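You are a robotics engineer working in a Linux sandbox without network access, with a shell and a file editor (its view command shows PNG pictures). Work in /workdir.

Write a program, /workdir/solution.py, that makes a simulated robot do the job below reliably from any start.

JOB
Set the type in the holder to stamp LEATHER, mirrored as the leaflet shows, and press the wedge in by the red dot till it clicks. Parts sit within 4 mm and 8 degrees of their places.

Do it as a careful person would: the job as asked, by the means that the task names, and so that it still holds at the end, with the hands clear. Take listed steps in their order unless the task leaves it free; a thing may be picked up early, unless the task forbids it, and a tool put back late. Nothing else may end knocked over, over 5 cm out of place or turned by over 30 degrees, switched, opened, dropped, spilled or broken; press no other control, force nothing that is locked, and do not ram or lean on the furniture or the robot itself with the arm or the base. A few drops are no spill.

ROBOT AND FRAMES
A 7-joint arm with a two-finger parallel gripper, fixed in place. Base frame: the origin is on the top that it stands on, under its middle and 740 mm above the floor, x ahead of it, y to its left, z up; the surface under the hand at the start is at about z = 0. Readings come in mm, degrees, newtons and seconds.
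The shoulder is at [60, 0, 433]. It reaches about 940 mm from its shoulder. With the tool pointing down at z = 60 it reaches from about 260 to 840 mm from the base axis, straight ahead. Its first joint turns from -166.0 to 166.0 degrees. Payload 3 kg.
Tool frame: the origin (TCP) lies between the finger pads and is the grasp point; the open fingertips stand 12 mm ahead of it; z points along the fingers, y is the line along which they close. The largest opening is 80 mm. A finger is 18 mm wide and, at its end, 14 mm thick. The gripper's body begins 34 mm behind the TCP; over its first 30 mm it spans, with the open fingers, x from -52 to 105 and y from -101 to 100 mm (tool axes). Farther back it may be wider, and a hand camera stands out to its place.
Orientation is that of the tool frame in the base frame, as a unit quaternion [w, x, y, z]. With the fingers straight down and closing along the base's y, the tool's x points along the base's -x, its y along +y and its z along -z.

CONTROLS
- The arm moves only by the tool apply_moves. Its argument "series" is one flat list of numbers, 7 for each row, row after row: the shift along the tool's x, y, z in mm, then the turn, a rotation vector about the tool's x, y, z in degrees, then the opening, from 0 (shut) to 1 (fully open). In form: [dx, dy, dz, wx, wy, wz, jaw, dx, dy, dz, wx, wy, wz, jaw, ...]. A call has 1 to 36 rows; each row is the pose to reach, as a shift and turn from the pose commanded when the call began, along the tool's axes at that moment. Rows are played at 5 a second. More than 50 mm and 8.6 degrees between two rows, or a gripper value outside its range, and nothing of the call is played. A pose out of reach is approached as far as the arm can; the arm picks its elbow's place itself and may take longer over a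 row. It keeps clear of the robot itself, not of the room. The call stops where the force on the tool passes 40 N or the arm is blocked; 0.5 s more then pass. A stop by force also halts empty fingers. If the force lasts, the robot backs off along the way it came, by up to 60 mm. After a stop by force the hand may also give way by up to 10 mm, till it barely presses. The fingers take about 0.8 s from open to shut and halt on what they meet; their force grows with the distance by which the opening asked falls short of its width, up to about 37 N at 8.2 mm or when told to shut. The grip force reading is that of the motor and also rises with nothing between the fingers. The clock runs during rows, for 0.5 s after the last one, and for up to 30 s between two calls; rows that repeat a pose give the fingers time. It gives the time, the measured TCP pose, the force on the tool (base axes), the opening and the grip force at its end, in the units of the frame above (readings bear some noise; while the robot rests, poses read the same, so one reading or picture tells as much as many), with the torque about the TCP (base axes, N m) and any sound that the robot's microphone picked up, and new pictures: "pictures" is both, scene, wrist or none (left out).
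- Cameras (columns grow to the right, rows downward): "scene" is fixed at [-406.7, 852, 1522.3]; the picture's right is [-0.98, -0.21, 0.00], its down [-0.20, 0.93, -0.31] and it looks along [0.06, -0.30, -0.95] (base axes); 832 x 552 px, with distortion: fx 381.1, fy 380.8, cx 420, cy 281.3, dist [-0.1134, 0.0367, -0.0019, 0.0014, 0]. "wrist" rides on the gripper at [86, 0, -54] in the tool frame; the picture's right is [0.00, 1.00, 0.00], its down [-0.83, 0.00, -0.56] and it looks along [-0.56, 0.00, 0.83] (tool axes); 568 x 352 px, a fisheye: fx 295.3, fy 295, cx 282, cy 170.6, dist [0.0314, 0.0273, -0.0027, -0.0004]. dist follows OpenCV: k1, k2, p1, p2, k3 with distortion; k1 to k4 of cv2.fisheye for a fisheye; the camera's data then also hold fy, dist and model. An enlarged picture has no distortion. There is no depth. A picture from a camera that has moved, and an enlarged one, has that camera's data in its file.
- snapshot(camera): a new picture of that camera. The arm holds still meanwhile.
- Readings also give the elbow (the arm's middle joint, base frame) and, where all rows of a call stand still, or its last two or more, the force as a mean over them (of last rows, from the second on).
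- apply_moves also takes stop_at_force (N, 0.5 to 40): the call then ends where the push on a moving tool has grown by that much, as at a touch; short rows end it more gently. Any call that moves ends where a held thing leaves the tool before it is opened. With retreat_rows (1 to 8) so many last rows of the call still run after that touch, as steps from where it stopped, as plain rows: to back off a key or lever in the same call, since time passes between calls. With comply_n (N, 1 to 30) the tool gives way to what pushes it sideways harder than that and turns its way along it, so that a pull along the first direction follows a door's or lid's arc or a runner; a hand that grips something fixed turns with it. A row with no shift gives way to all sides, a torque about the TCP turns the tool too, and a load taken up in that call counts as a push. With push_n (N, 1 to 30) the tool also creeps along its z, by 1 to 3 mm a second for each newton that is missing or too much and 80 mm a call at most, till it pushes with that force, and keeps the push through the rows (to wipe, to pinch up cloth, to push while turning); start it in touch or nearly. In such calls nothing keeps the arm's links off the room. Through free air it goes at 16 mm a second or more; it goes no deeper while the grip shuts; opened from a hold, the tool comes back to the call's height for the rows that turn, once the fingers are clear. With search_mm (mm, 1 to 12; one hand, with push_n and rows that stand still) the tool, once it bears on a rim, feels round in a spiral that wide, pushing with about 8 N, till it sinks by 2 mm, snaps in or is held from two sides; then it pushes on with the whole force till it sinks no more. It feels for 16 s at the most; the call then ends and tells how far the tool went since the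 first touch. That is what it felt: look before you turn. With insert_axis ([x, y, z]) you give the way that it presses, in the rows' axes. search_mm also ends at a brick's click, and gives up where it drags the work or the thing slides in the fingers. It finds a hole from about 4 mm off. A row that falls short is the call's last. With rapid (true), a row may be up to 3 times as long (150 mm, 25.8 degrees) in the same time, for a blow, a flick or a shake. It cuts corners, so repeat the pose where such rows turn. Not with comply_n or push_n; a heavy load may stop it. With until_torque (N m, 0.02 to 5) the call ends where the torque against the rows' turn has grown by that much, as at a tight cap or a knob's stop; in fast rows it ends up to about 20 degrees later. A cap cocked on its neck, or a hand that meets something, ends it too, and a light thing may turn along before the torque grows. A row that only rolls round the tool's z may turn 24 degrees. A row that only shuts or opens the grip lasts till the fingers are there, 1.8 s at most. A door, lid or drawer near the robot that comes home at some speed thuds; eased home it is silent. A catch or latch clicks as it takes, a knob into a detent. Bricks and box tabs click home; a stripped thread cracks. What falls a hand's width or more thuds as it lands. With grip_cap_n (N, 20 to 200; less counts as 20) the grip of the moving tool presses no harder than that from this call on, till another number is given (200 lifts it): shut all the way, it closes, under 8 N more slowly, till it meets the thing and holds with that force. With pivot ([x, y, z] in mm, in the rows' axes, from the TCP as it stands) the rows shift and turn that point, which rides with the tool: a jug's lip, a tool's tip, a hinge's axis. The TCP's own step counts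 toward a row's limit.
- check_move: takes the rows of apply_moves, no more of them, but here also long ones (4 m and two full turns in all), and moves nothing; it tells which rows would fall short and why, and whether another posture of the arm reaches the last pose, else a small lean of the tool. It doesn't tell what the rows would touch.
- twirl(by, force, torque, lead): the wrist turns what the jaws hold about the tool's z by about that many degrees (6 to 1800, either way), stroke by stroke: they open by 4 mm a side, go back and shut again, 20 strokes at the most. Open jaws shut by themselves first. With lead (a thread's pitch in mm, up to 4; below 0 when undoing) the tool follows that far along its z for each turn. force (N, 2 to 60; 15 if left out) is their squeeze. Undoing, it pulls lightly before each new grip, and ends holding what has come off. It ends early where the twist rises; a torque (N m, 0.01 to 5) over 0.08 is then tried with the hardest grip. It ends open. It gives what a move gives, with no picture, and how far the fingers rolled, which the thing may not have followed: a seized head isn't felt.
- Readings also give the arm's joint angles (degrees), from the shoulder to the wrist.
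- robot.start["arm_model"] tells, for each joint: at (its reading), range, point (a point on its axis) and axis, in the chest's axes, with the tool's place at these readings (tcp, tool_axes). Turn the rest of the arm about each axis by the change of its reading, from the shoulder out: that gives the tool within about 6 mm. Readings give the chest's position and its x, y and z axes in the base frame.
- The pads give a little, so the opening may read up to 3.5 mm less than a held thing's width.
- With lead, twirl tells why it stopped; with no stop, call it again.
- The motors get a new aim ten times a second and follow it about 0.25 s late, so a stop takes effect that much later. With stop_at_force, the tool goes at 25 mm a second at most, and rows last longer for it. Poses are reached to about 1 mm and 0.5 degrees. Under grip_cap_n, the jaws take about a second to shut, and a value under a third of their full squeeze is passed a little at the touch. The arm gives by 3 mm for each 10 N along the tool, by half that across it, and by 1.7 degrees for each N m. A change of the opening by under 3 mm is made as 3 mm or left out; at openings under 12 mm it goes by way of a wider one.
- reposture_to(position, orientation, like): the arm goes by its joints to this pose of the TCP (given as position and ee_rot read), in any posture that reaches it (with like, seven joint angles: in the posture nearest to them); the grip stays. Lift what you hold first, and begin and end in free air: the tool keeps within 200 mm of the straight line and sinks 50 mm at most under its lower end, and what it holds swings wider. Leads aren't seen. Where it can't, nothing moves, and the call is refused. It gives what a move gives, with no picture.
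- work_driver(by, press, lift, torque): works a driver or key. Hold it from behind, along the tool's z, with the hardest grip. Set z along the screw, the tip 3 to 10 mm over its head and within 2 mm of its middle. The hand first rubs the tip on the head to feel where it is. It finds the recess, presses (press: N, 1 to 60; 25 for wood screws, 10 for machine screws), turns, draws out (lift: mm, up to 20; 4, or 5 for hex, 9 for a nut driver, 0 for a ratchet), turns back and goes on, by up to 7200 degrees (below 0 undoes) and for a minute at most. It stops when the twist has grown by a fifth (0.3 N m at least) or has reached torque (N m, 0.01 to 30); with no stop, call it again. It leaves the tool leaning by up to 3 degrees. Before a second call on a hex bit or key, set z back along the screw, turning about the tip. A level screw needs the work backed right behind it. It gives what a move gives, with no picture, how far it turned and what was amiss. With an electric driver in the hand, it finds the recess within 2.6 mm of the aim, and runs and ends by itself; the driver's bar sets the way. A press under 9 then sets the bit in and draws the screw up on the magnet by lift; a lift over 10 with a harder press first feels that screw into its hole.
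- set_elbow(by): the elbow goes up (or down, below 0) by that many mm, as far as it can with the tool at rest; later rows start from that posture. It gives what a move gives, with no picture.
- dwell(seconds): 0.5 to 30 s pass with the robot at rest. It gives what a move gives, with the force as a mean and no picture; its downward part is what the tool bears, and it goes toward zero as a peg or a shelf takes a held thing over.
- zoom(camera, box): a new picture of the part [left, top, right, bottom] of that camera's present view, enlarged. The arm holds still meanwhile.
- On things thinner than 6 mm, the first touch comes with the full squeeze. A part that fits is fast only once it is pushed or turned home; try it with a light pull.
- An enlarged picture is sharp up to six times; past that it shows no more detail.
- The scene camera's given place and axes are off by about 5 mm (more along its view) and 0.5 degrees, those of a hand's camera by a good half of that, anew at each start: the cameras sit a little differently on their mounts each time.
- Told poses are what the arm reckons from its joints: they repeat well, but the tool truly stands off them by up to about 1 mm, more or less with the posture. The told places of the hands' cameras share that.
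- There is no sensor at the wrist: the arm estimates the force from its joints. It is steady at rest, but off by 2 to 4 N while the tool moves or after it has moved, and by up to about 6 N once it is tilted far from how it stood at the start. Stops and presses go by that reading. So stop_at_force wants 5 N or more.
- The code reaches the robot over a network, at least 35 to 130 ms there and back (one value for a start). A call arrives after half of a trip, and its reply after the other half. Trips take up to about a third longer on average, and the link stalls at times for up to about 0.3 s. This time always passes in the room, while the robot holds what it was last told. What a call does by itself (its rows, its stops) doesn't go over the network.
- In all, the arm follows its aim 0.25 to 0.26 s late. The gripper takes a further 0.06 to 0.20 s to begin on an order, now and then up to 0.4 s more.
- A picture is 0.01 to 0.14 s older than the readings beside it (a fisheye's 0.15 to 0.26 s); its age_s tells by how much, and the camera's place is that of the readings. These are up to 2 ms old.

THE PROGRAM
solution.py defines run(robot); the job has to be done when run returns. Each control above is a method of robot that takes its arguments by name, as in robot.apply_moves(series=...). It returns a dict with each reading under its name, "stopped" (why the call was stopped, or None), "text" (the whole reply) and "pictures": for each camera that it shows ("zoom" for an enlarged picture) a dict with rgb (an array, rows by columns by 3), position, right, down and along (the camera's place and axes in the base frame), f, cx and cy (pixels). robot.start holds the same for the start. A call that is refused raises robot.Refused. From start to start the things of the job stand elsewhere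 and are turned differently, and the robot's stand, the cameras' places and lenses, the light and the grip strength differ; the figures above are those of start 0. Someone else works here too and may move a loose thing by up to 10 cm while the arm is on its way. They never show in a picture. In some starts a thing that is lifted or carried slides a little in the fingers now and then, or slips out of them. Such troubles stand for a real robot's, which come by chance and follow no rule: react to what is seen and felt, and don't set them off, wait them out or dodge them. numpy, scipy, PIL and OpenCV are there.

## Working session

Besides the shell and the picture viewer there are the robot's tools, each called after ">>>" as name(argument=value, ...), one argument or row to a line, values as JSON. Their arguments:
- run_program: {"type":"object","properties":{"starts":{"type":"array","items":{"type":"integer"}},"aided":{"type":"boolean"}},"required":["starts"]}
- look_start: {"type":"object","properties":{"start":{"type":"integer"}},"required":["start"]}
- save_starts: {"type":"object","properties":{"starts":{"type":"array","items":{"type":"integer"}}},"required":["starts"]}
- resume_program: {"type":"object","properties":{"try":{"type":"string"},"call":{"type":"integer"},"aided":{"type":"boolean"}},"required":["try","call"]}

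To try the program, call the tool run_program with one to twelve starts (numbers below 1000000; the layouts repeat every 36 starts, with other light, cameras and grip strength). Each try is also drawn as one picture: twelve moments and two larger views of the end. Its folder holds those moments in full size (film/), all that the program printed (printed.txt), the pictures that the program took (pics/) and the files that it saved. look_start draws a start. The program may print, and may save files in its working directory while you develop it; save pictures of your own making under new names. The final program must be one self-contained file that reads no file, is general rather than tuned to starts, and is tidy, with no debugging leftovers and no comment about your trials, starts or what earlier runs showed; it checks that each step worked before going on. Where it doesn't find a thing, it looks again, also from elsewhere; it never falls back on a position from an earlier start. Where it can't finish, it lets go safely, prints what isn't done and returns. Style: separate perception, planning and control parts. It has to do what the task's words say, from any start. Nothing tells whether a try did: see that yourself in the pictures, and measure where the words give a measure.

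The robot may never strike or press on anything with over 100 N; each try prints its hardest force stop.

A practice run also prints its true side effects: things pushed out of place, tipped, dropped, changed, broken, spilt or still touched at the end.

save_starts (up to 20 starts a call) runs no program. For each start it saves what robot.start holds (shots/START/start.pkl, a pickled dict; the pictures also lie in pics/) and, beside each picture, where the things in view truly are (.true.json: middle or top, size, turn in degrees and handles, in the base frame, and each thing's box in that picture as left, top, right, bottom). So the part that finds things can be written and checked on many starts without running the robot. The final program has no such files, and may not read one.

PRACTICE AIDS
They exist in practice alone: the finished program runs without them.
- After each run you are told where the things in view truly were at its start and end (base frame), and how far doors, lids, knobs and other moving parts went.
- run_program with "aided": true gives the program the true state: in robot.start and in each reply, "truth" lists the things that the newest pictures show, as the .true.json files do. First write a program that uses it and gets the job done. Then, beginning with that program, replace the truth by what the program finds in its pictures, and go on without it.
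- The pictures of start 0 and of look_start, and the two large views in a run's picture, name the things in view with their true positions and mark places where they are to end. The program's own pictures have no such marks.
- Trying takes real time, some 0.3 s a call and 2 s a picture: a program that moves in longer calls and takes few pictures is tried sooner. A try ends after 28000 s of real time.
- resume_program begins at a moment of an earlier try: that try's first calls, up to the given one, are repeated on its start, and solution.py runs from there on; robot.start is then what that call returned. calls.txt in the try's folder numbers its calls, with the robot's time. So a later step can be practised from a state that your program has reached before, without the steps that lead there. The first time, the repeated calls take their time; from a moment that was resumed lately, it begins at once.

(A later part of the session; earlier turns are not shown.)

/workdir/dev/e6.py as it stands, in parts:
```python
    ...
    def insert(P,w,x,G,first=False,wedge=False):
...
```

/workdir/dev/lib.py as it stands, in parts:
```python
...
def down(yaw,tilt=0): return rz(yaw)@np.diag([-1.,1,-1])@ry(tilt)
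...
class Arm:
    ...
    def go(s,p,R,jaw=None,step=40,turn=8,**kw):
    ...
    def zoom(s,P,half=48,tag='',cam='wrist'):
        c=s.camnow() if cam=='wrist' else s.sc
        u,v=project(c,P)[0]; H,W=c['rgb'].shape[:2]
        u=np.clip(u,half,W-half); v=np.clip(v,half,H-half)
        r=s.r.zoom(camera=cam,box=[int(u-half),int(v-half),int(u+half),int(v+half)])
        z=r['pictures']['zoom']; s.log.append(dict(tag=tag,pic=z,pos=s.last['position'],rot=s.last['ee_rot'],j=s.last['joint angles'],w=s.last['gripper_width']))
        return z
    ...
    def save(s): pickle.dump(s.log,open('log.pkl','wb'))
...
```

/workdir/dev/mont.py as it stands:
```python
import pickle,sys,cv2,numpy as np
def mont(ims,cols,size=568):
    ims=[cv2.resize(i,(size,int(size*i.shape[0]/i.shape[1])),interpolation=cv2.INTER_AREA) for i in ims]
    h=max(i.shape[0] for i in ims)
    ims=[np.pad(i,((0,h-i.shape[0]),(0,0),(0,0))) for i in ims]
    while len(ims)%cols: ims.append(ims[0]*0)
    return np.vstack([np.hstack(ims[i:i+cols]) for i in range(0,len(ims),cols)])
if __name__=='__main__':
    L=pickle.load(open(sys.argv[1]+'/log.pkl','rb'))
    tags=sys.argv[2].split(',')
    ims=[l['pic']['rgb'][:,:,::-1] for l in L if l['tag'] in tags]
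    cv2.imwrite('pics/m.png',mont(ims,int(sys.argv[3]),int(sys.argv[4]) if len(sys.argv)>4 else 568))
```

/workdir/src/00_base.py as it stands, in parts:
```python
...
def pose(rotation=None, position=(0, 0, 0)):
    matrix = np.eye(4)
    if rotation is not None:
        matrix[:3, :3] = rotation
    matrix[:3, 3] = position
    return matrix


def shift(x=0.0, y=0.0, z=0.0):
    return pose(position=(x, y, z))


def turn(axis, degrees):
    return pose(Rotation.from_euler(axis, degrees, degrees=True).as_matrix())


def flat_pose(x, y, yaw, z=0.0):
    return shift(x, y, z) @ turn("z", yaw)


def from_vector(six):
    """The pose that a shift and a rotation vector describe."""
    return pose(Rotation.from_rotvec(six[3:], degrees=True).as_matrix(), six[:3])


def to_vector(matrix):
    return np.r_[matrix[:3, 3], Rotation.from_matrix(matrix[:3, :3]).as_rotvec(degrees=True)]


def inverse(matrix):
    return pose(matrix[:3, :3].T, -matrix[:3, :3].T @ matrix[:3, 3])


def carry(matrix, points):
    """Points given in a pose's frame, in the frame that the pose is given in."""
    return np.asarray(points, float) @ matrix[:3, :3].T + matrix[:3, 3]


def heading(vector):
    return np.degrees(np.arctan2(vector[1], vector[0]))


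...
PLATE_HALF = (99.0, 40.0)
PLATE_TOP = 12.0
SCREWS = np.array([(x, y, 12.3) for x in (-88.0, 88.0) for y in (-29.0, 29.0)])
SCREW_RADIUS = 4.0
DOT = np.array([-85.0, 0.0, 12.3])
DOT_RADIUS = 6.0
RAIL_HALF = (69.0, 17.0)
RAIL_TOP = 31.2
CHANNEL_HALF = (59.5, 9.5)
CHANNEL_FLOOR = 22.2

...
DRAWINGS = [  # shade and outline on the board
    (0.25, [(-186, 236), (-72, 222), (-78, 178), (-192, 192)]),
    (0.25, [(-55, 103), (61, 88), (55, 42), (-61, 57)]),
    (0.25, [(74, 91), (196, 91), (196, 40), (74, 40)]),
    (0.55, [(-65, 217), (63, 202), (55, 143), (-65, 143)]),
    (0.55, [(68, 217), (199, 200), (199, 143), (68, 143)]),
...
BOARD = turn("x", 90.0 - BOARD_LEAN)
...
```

View /workdir/pics/m.png

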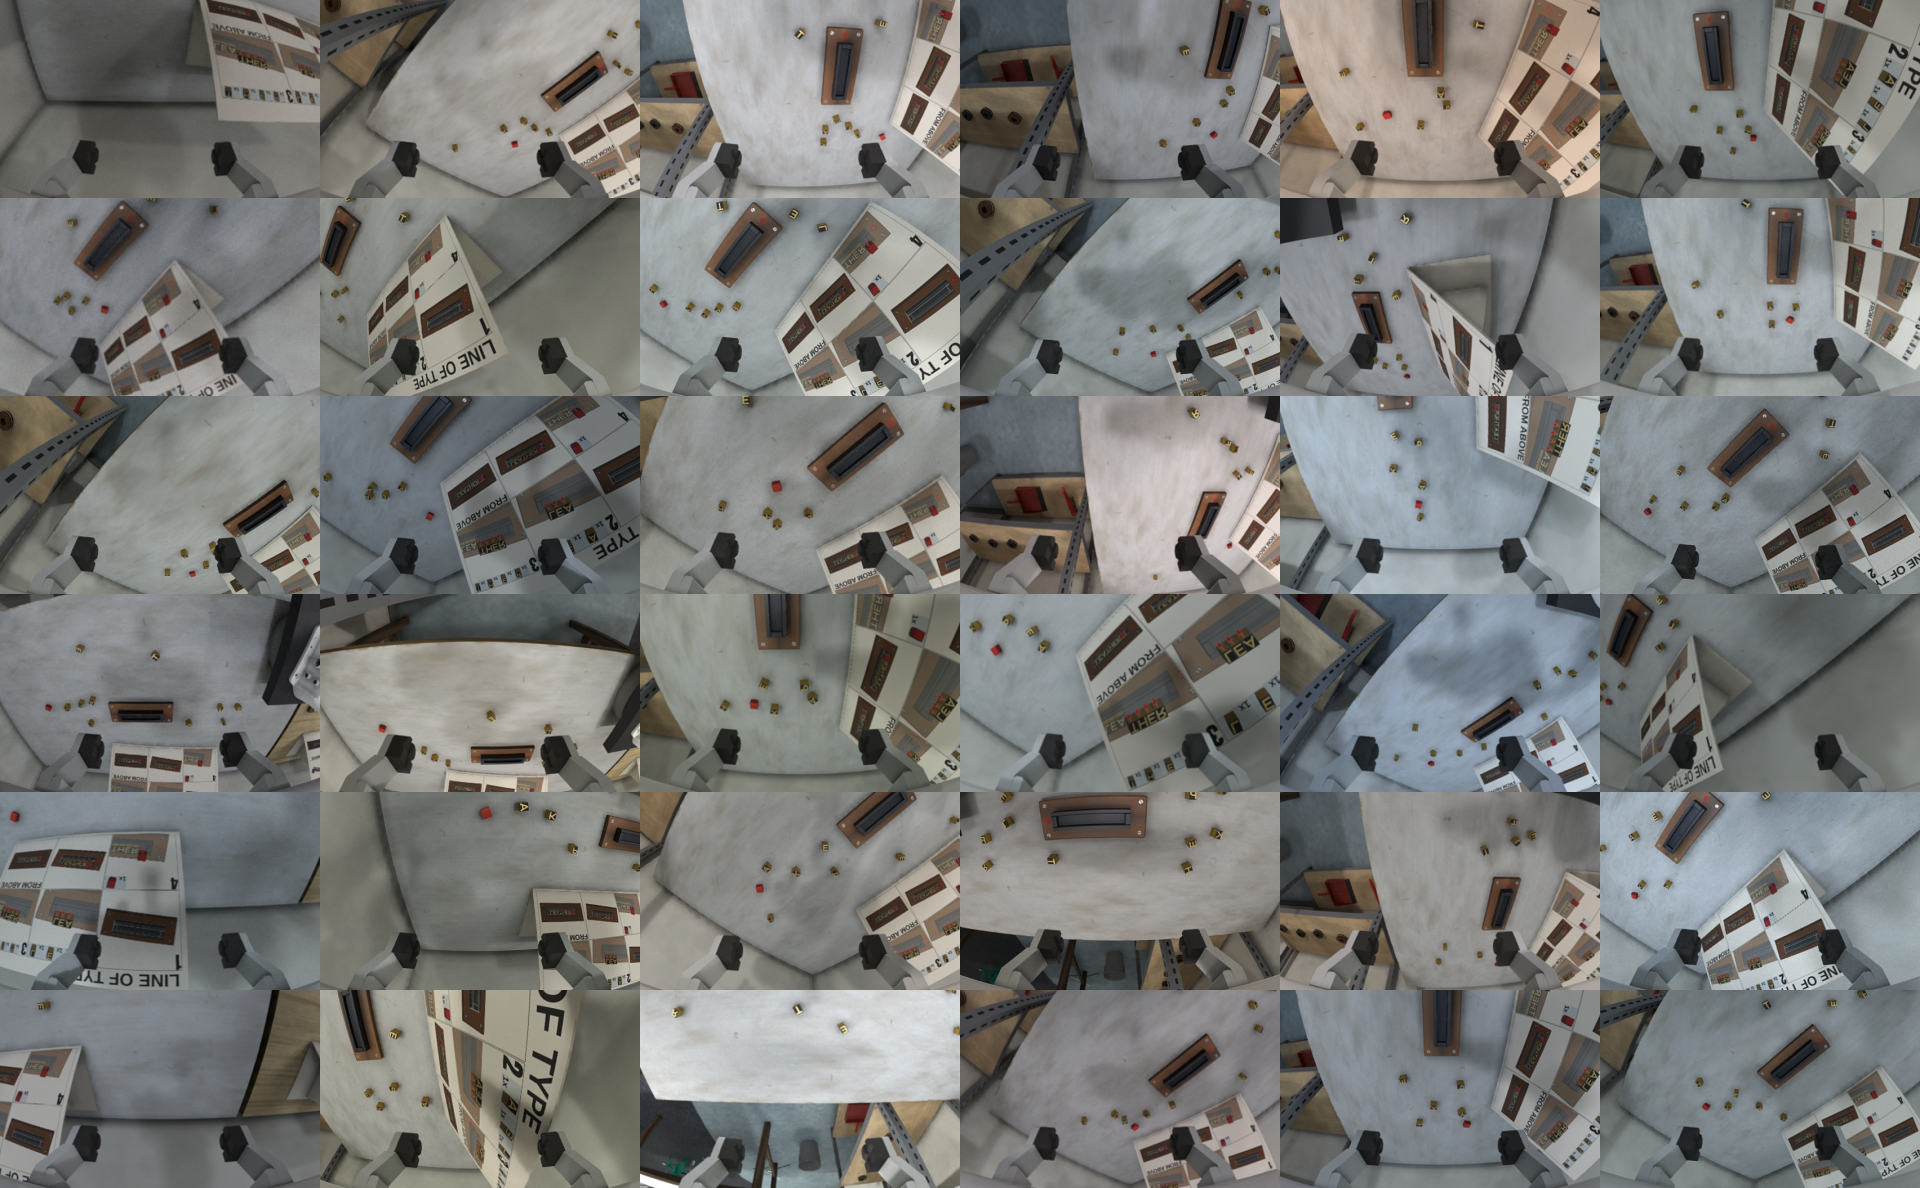

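```bash
cd /workdir && python3 - <<'EOF'
s=open('src/00_base.py').read()
s=s.replace("PLATE_TOP = 12.0","PLATE_TOP = 14.0").replace("(x, y, 12.3)","(x, y, 14.3)").replace("[-85.0, 0.0, 12.3]","[-85.0, 0.0, 14.3]").replace("RAIL_TOP = 31.2","RAIL_TOP = 33.0").replace("CHANNEL_FLOOR = 22.2","CHANNEL_FLOOR = 24.0")
open('src/00_base.py','w').write(s)
EOF
cat > src/10_view.py <<'EOF'
# ======================================================================================
# Perception
# ======================================================================================

class View:
    """A picture with its camera. Colours are kept as logarithms, relative to the table's."""

    def __init__(self, picture, mount=np.eye(4), white=0.0):
        self.rgb = picture["rgb"]
        self.tones = (np.log(self.rgb + 6.0) - white).astype(np.float32)
        self.size = np.array(self.rgb.shape[1::-1])
        self.lens, self.bend = picture.get("model"), picture.get("dist")
        self.focal = np.array([picture["f"], picture.get("fy", picture["f"])])
        self.middle = np.array([picture["cx"], picture["cy"]])
        axes = Rotation.from_matrix(np.c_[picture["right"], picture["down"], picture["along"]])
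        self.told = pose(axes.as_matrix(), picture["position"])
        self.camera = self.told @ mount

    @property
    def eye(self):
        return self.camera[:3, 3]

    def _fisheye(self, angle):
        return angle * np.polyval([*self.bend[::-1], 1.0], angle ** 2)

    def project(self, points, camera=None):
        """The pixels of points; those far off the camera's axis are put outside the picture."""
        local = carry(inverse(self.camera if camera is None else camera), points)
        flat = local[..., :2] / np.maximum(local[..., 2:], 1e-3)
        radius = np.linalg.norm(flat, axis=-1, keepdims=True) + 1e-9
        if self.lens == "fisheye":
            flat = flat * self._fisheye(np.arctan(radius)) / radius
        elif self.lens:
            k1, k2, p1, p2, k3 = self.bend
            flat = (flat * np.polyval([k3, k2, k1, 1.0], radius ** 2)
                    + 2 * flat.prod(-1, keepdims=True) * (p1, p2) + (radius ** 2 + 2 * flat ** 2) * (p2, p1))
        return np.where(radius < 3.0, flat * self.focal + self.middle, -1000.0)

    def rays(self, pixels):
        """The directions in which the hand camera sees these pixels."""
        flat = (np.asarray(pixels, float) - self.middle) / self.focal
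        if self.lens == "fisheye":
            radius = np.linalg.norm(flat, axis=-1, keepdims=True) + 1e-9
            angles = np.linspace(0, 1.4, 400)
            flat = flat * np.tan(np.interp(radius, self._fisheye(angles), angles)) / radius
        rays = np.concatenate([flat, np.ones_like(flat[..., :1])], axis=-1) @ self.camera[:3, :3].T
        return rays / np.linalg.norm(rays, axis=-1, keepdims=True)

    def on_level(self, pixels, height):
        rays = self.rays(pixels)
        return self.eye + rays * (height - self.eye[2]) / np.minimum(rays[..., 2:], -1e-3)

    def covers(self, pixels, border=1.0):
        return ((pixels >= border) & (pixels <= self.size - 1 - border)).all(-1)

    def sample(self, points, image=None):
        """The colours at a grid of points, and which of the points lie in the picture."""
        pixels = self.project(points).astype(np.float32)
        image = self.tones if image is None else image
        return cv2.remap(image, pixels, None, cv2.INTER_LINEAR, borderMode=cv2.BORDER_REPLICATE), self.covers(pixels)

    def box_around(self, points):
        """The square of the picture to enlarge for a good sight of these points, or None."""
        pixels = self.project(points)
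        if not self.covers(pixels.mean(0), 4):
            return None
        half = np.clip(np.ptp(pixels, axis=0).max() / 2, 30, self.size.min() / 2)
        middle = np.clip((pixels.min(0) + pixels.max(0)) / 2, half, self.size - half)
        return [int(edge) for edge in (*(middle - half), *(middle + half))]


def grid(frame, half_x, half_y, step):
    """Points that cover a rectangle round the frame's origin; columns run along x, rows along y."""
    columns, rows = int(half_x / step), int(half_y / step)
    x, y = np.meshgrid(np.arange(-columns, columns + 1) * step, np.arange(-rows, rows + 1) * step)
    return carry(frame, np.stack([x, y, np.zeros_like(x)], axis=-1))


def warmth(tones):
    return tones[..., 0] - tones[..., 2]


def redness(tones):
    return tones[..., 0] - tones[..., 1]


def yellowness(tones):
    return tones[..., 1] - tones[..., 2]


def filtered(image, kernel):
    return cv2.filter2D(image.astype(np.float32), -1, kernel.astype(np.float32), borderType=cv2.BORDER_REPLICATE)


def holder_candidates(view, count=3):
    """Where the picture shows something like a brown plate with a dark middle, best first."""
    step = 4.0
    points = grid(shift(200, 0, 20), 700, 850, step)
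    tones, seen = view.sample(points)
    local = grid(np.eye(4), 125, 125, step)
    best, best_yaw = np.full(seen.shape, -1.0), np.zeros(seen.shape)
    for yaw in range(0, 180, 6):
        away = np.abs(carry(turn("z", -yaw), local)[..., :2])
        plate, rails = (away < PLATE_HALF).all(-1), (away < RAIL_HALF).all(-1)
        window = (away < np.add(PLATE_HALF, 14)).all(-1)
        window = window / window.sum()
        score = 0.0
        for image, pattern, noise in ((tones.mean(-1), -1.0 * plate - 0.4 * rails, 0.12),
                                      (warmth(tones), 1.0 * (plate & ~rails), 0.06)):
            pattern = pattern - (pattern * window).sum()
            pattern = pattern * window / np.sqrt((pattern ** 2 * window).sum())
            spread = np.maximum(filtered(image ** 2, window) - filtered(image, window) ** 2, 0)
            score = score + filtered(image, pattern) / np.sqrt(spread + noise ** 2) / 2
        score[filtered(seen, plate / plate.sum()) < 0.9] = -1
        best_yaw[score > best] = yaw
        best = np.maximum(best, score)
    candidates = []
    while len(candidates) < count and best.max() > 0.38:
        peak = np.unravel_index(best.argmax(), best.shape)
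        candidates.append(flat_pose(*points[peak][:2], best_yaw[peak]))
        best[np.linalg.norm(points - points[peak], axis=-1) < 60] = -1
    return candidates


def find_disc(view, centre, radius, feature, contrast, reach):
    """The middle of a disc near centre that stands out from all that is round it, or None."""
    step = 0.25
    points = grid(shift(*centre), reach + radius + 4, reach + radius + 4, step)
    tones, seen = view.sample(points)
    image = cv2.GaussianBlur(feature(tones), (0, 0), 0.4 / step)
    local = grid(np.eye(4), radius + 3.5, radius + 3.5, step)
    distance, sector = np.linalg.norm(local, axis=-1), heading(local.T).T // 60 % 6
    inner = distance < radius - 1
    rings = [(np.abs(distance - radius - 2.4) < 1) & (sector == number) for number in range(6)]
    inside = filtered(image, inner / inner.sum())
    around = np.array([filtered(image, ring / ring.sum()) for ring in rings])
    score = inside - around.max(0)
    score[(filtered(~seen, distance < radius + 3) > 0.5) | (np.linalg.norm(points - centre, axis=-1) > reach)] = 0
    peak = np.unravel_index(score.argmax(), score.shape)
    if score[peak] < contrast:
        return None
    rim = np.median(around, axis=0)[peak]
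    disc = (image > (inside[peak] + rim) / 2) & (np.linalg.norm(points - points[peak], axis=-1) < radius + 2)
    disc = ndimage.binary_closing(disc, np.ones((7, 7)))
    return points[disc].mean(0) if 0.6 < disc.sum() * step ** 2 / (np.pi * radius ** 2) < 1.5 else None


def find_screws(view, holder, reach):
    """The holder's screws that show near their expected places: (in the holder, as seen)."""
    found = [(screw, find_disc(view, carry(holder, screw), SCREW_RADIUS, lambda tones: -warmth(tones), 0.22, reach))
             for screw in SCREWS]
    return [(screw, seen) for screw, seen in found if seen is not None]


def flat_fit(pairs):
    """The flat pose that best takes each pair's first point to its second, and the worst miss."""
    local, seen = np.array(pairs)[:, :, :2].transpose(1, 0, 2) @ (1, 1j)
    spin = np.vdot(local - local.mean(), seen - seen.mean())
    spin /= abs(spin)
    origin = seen.mean() - spin * local.mean()
    return flat_pose(origin.real, origin.imag, np.angle(spin, deg=True)), np.abs(origin + spin * local - seen).max()


def confirm_holder(view, candidate):
    """The holder's pose if its red dot and at least three of its screws show at the candidate."""
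    for guess in (candidate, candidate @ turn("z", 180)):
        dot = find_disc(view, carry(guess, DOT), DOT_RADIUS, redness, 0.2, 18)
        screws = find_screws(view, guess, 18) if dot is not None else []
        if len(screws) >= 3:
            holder, miss = flat_fit([*screws, (DOT, dot)])
            if miss < 3.0:
                return holder
    return None


def calibrate(sightings, holder):
    """How the hand camera really sits, and the holder's pose, from screws seen in several views."""
    marks = [(view, np.array([screw for screw, _ in screws]), view.project([seen for _, seen in screws]))
             for view, screws in sightings]

    def misses(values):
        mount, placed = from_vector(values[:6]), holder @ flat_pose(*values[6:])
        errors = [(view.project(carry(placed, screws), view.told @ mount) - pixels).ravel()
                  * np.linalg.norm(view.eye - holder[:3, 3]) / view.focal[0] for view, screws, pixels in marks]
        return np.concatenate([*errors, values[:3] / 12, values[3:6] / 1.2])

    values = least_squares(misses, np.zeros(9), loss="soft_l1", f_scale=0.5).x
    return from_vector(values[:6]), holder @ flat_pose(*values[6:])


def table_white(view, holder):
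    """The colour of the table beside the holder."""
    tones, seen = view.sample(grid(holder, 170, 110, 4))
    return np.median(tones[seen], axis=0)


def find_leaflet(view, holder, side):
    """The leaflet's pose on this side of the holder, found by the pattern of its drawings, or None."""
    spots = grid(shift(0, 135), 200, 125, 12).reshape(-1, 3)
    shades = np.zeros(len(spots))
    for shade, outline in DRAWINGS:
        inside = [cv2.pointPolygonTest(np.float32(outline), tuple(spot[:2]), False) > 0 for spot in spots]
        shades[inside] = 1 - shade
    spots = carry(BOARD, spots)
    image = cv2.GaussianBlur(warmth(view.tones) - view.tones.mean(-1), (0, 0), 2.0)

    def placed(values):
        return holder @ turn("z", side) @ flat_pose(*values)

    def match(guesses):
        samples, seen = view.sample(np.array([carry(placed(values), spots) for values in guesses]), image)
        weights = seen / (seen.sum(1, keepdims=True) + 1e-9)
        first, second = (series - (series * weights).sum(1, keepdims=True) for series in (samples, shades[None]))
        spread = np.sqrt((first ** 2 * weights).sum(1) * (second ** 2 * weights).sum(1)) + 0.005
        return (first * second * weights).sum(1) / spread * np.minimum(1, seen.mean(1) / 0.7)

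    guesses = list(itertools.product(range(-210, 211, 15), range(80, 291, 12), range(-28, 29, 7)))
    best = min((minimize(lambda values: -match([values])[0], guesses[index], method="Nelder-Mead",
                         options={"initial_simplex": guesses[index] + np.eye(4, 3) * (8, 8, 4), "xatol": 0.5})
                for index in np.argsort(match(guesses))[-3:]), key=lambda result: result.fun)
    return (placed(best.x), -best.fun)


EOF
cat > dev/mod.py <<'EOF'
import glob,sys,pickle,time,json
sys.path.insert(0,'/workdir/dev')
from mont import mont
exec(compile(''.join(open(f).read() for f in sorted(glob.glob('/workdir/src/*.py'))),'/workdir/pics/all.py','exec'))
open('/workdir/pics/all.py','w').write(''.join(open(f).read() for f in sorted(glob.glob('/workdir/src/*.py'))))
np.set_printoptions(suppress=True,precision=2,linewidth=200)
def start(s): return pickle.load(open(f'/workdir/shots/{s}/start.pkl','rb'))
def things(s):
    th={}
    for c in ('scene','wrist'):
        for t in json.load(open(f'/workdir/shots/{s}/pics/000_{c}.true.json'))['things']: th[(t['name'],tuple(t['centre']))]=t
    return list(th.values())
def xyy(T): return np.array([T[0,3],T[1,3],heading(T[:3,0])])
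def show(ims,cols,size): cv2.imwrite('/workdir/pics/m.png',mont([np.ascontiguousarray(i[...,::-1]) for i in ims],cols,size))
EOF
cat > dev/t1.py <<'EOF'
from mod import *
L=pickle.load(open('runs/007_start1/log.pkl','rb'))+pickle.load(open('runs/011_start1/log.pkl','rb'))
H=flat_pose(438.1,-91.4,-44.9)
S=[]
t=time.time()
for l in L:
    v=View(l['pic']); sc=find_screws(v,H,6)
    if sc: S.append((v,sc)); print(l['tag'],len(sc),end='; ')
print(time.time()-t)
m,h=calibrate(S,H); print(to_vector(m),xyy(h))
for v,sc in S:
    px=v.project([s for _,s in sc]); v.camera=v.told@m
    print((carry(inverse(h),v.on_level(px,14.3))-[s for s,_ in sc])[:,:2].ravel())
for s in range(36):
    st=start(s); v=View(st['pictures']['wrist']); t=time.time()
    c=holder_candidates(v); r=[confirm_holder(v,k) for k in c]; r=[k for k in r if k is not None]
    lf=[t for t in things(s) if 'leaf' in t['name']]
    out=''
    if r:
        B,sc=find_leaflet(v,r[0],0); out=(xyy(B@shift(0,96.5)).round(),round(sc,2),[(t['centre'][:2],t['yaw']) for t in lf],round(find_leaflet(v,r[0],180)[1],2))
    print(s,len(c),[xyy(k).round(1) for k in r],out,round(time.time()-t,1))
EOF
python3 dev/t1.py
```

```text
holder 4; end 2; end 2; holder 4; end 2; end 2; holder 4; end 2; end 2; holder 4; end 2; end 2; holder 4; end 2; end 2; holder 2; end 1; end 1; holder 4; end 2; end 2; holder 4; end 2; end 2; holder 4; end 2; end 2; holder 3; end 2; end 1; holder 4; end 2; end 2; hover 1; set 2; set 2; set 1; hover 2; set 2; 2.6662943363189697
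[-0.44  0.17  0.99  0.23  0.24  0.1 ] [438.14 -91.22 -45.12]
[-0.57 -0.3  -0.77 -0.22 -0.22  0.86 -0.7   0.82]
[-0.81  0.86 -0.86  0.73]
[-0.25  0.69 -0.21  0.65]
[ 0.13 -1.09  0.28 -1.35 -0.39 -1.3  -0.43 -1.75]
[-0.28 -1.34 -0.29 -1.75]
[ 0.01 -0.08  0.13 -0.1 ]
[-0.44  0.13 -0.21  0.08 -0.24 -0.43 -0.04 -0.33]
[0.51 0.35 0.44 0.43]
[ 0.38 -0.42  0.16 -0.25]
[-0.49  0.35 -0.16  0.36 -0.57 -0.43 -0.17 -0.51]
[ 0.57 -0.23  0.52 -0.18]
[ 0.52 -0.65  0.33 -0.63]
[-0.24 -0.2  -0.42 -0.19 -0.84  0.48 -0.81  0.34]
[-1.04  0.16 -1.02  0.08]
[-0.27 -0.39 -0.39 -0.35]
[-0.2  -0.04  0.22 -0.54]
[0.21 0.45]
[ 0.29 -0.25]
[-0.04 -0.12 -0.25 -0.37  0.09  0.08 -0.02  0.11]
[0.85 0.01 0.58 0.09]
[ 0.75 -0.17  0.46 -0.42]
[0.17 0.33 0.32 0.38 0.24 0.01 0.52 0.02]
[0.31 0.08 0.5  0.14]
[0.19 0.37 0.27 0.43]
[ 0.84 -0.25  0.75 -0.21  1.26  0.04  1.13  0.06]
[ 0.65 -0.53  0.74 -0.48]
[0.25 0.15 0.42 0.17]
[0.15 0.37 0.29 0.18 0.42 0.23]
[-0.19 -0.21 -0.05 -0.22]
[-0.28  0.11]
[-0.38  0.6   0.1   0.36 -0.33  0.06 -0.17  0.12]
[-0.26 -0.   -0.12  0.13]
[-0.36  0.3  -0.1   0.2 ]
[2.26 0.67]
[0.46 0.43 0.53 0.38]
[-0.4  -0.08 -0.32 -0.06]
[-7.97  0.35]
[-0.42  0.76  0.46  0.5 ]
[-0.36 -0.73 -1.73 -0.44]
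0 3 []  1.7
1 2 []  1.6
2 3 [array([ 424.8, -203.9,   -0. ])] (array([392.,  76.,   2.]), np.float64(0.7), [([391.0, 71.0], 3.0)], np.float64(0.21)) 3.0
3 2 [array([476.9, 246.3,  -0.1])] (array([609., 506.,  11.]), np.float64(0.45), [], np.float64(0.2)) 2.7
4 3 []  1.8
5 1 [array([480.8, 245.7,   0.2])] (array([445., 473.,  -4.]), np.float64(0.75), [([440.0, 472.0], -3.0)], np.float64(0.31)) 2.7
6 3 []  1.7
7 3 [array([ 506.2, -169.4,  -45.4])] (array([682.,  62., -48.]), np.float64(0.66), [([685.0, 66.0], -47.0)], np.float64(0.14)) 3.0
8 3 [array([ 508.5, -164.3,  -45. ])] (array([631.,  84., -30.]), np.float64(0.82), [([633.0, 86.0], -31.0)], np.float64(0.17)) 3.0
9 1 []  1.7
10 2 []  1.7
11 2 [array([ 478.9, -155.5,    0.2])] (array([485.,  73.,  17.]), np.float64(0.86), [([483.0, 75.0], 16.0)], np.float64(0.21)) 2.9
12 3 []  1.8
13 2 []  1.6
14 3 [array([ 504. , -165.7,  -45.1])] (array([760.,  -5., -51.]), np.float64(0.69), [([766.0, -3.0], -51.0)], np.float64(0.23)) 3.0
15 1 []  1.7
16 0 []  1.6
17 3 [array([ 515.1, -165.5,  -45.3])] (array([735.,  63., -42.]), np.float64(0.79), [([723.0, 64.0], -41.0)], np.float64(0.2)) 3.2
18 2 []  1.7
19 2 []  1.7
20 3 []  1.9
21 1 []  1.7
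22 3 []  1.9
23 2 []  2.0
24 2 []  1.7
25 3 []  2.0
26 3 []  2.2
27 3 [array([154.7, 476.7,  90. ])] (array([  6., 454., 136.]), np.float64(0.18), [([-147.0, 521.0], 87.0)], np.float64(0.29)) 3.1
28 3 []  1.8
29 2 []  1.8
30 3 []  1.8
31 0 []  1.6
32 2 []  1.7
33 2 []  1.8
34 3 []  2.0
35 3 [array([ 508. , -167.3,  -45.4])] (array([727.,  38., -47.]), np.float64(0.69), [], np.float64(0.26)) 3.1
```

```bash
cd /workdir && cat > dev/e9.py <<'EOF'
def run(robot):
    a=Arm(robot)
    a.go([350,-100,200],down(-45),jaw=0.35)
    for yaw in (-90,-135,-180,0,45):
        a.go([350,-100,200],down(yaw),step=40,turn=8)
        a.zoom([350,-100,270],75,'grip',cam='scene')
    a.save()
EOF
cat src/00_base.py src/20_kin.py dev/lib.py dev/e9.py > solution.py
```

```text
(no output)
```

>>> run_program(
  starts=[1],
  aided=true,
)

```text
start 1: the program ran to its end; ended at 15 s after 11 calls; force stops 0; side effects: none; picture: runs/015_start1/film.png
truly, at the start (base frame, mm): letter l type middle [371.0, 31.0, 12.0], turned 150.0 degrees; letter e type middle [391.0, 93.0, 12.0], turned -172.0 degrees; letter a type middle [623.0, -127.0, 12.0], turned 130.0 degrees; letter t type middle [290.0, -21.0, 12.0], turned -12.0 degrees; letter h type middle [697.0, -440.0, 12.0], turned -80.0 degrees; letter e type middle [570.0, -225.0, 12.0], turned -31.0 degrees; letter r type middle [290.0, 119.0, 12.0], turned -13.0 degrees; locking wedge middle [680.0, -236.0, 8.0], turned -73.0 degrees; letter k type middle [601.0, -283.0, 12.0], turned -51.0 degrees; letter p type middle [601.0, -184.0, 12.0], turned -40.0 degrees
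truly, at the end (base frame, mm): letter l type middle [371.0, 31.0, 12.0], turned 150.0 degrees; letter e type middle [391.0, 93.0, 12.0], turned -172.0 degrees; letter a type middle [623.0, -127.0, 12.0], turned 130.0 degrees; letter t type middle [290.0, -21.0, 12.0], turned -12.0 degrees; letter h type middle [697.0, -440.0, 12.0], turned -80.0 degrees; letter e type middle [570.0, -225.0, 12.0], turned -31.0 degrees; letter r type middle [290.0, 119.0, 12.0], turned -13.0 degrees; locking wedge middle [680.0, -236.0, 8.0], turned -73.0 degrees; letter f type middle [247.0, 71.0, 12.0], turned -48.0 degrees; letter p type middle [601.0, -184.0, 12.0], turned -40.0 degrees; stamp leaflet middle [570.0, 136.0, 133.0], turned -46.0 degrees; letter k type middle [601.0, -283.0, 12.0], turned -51.0 degrees
```

```bash
cd /workdir && python3 dev/mont.py runs/015_start1 grip 3 500
```

```text
(no output)
```

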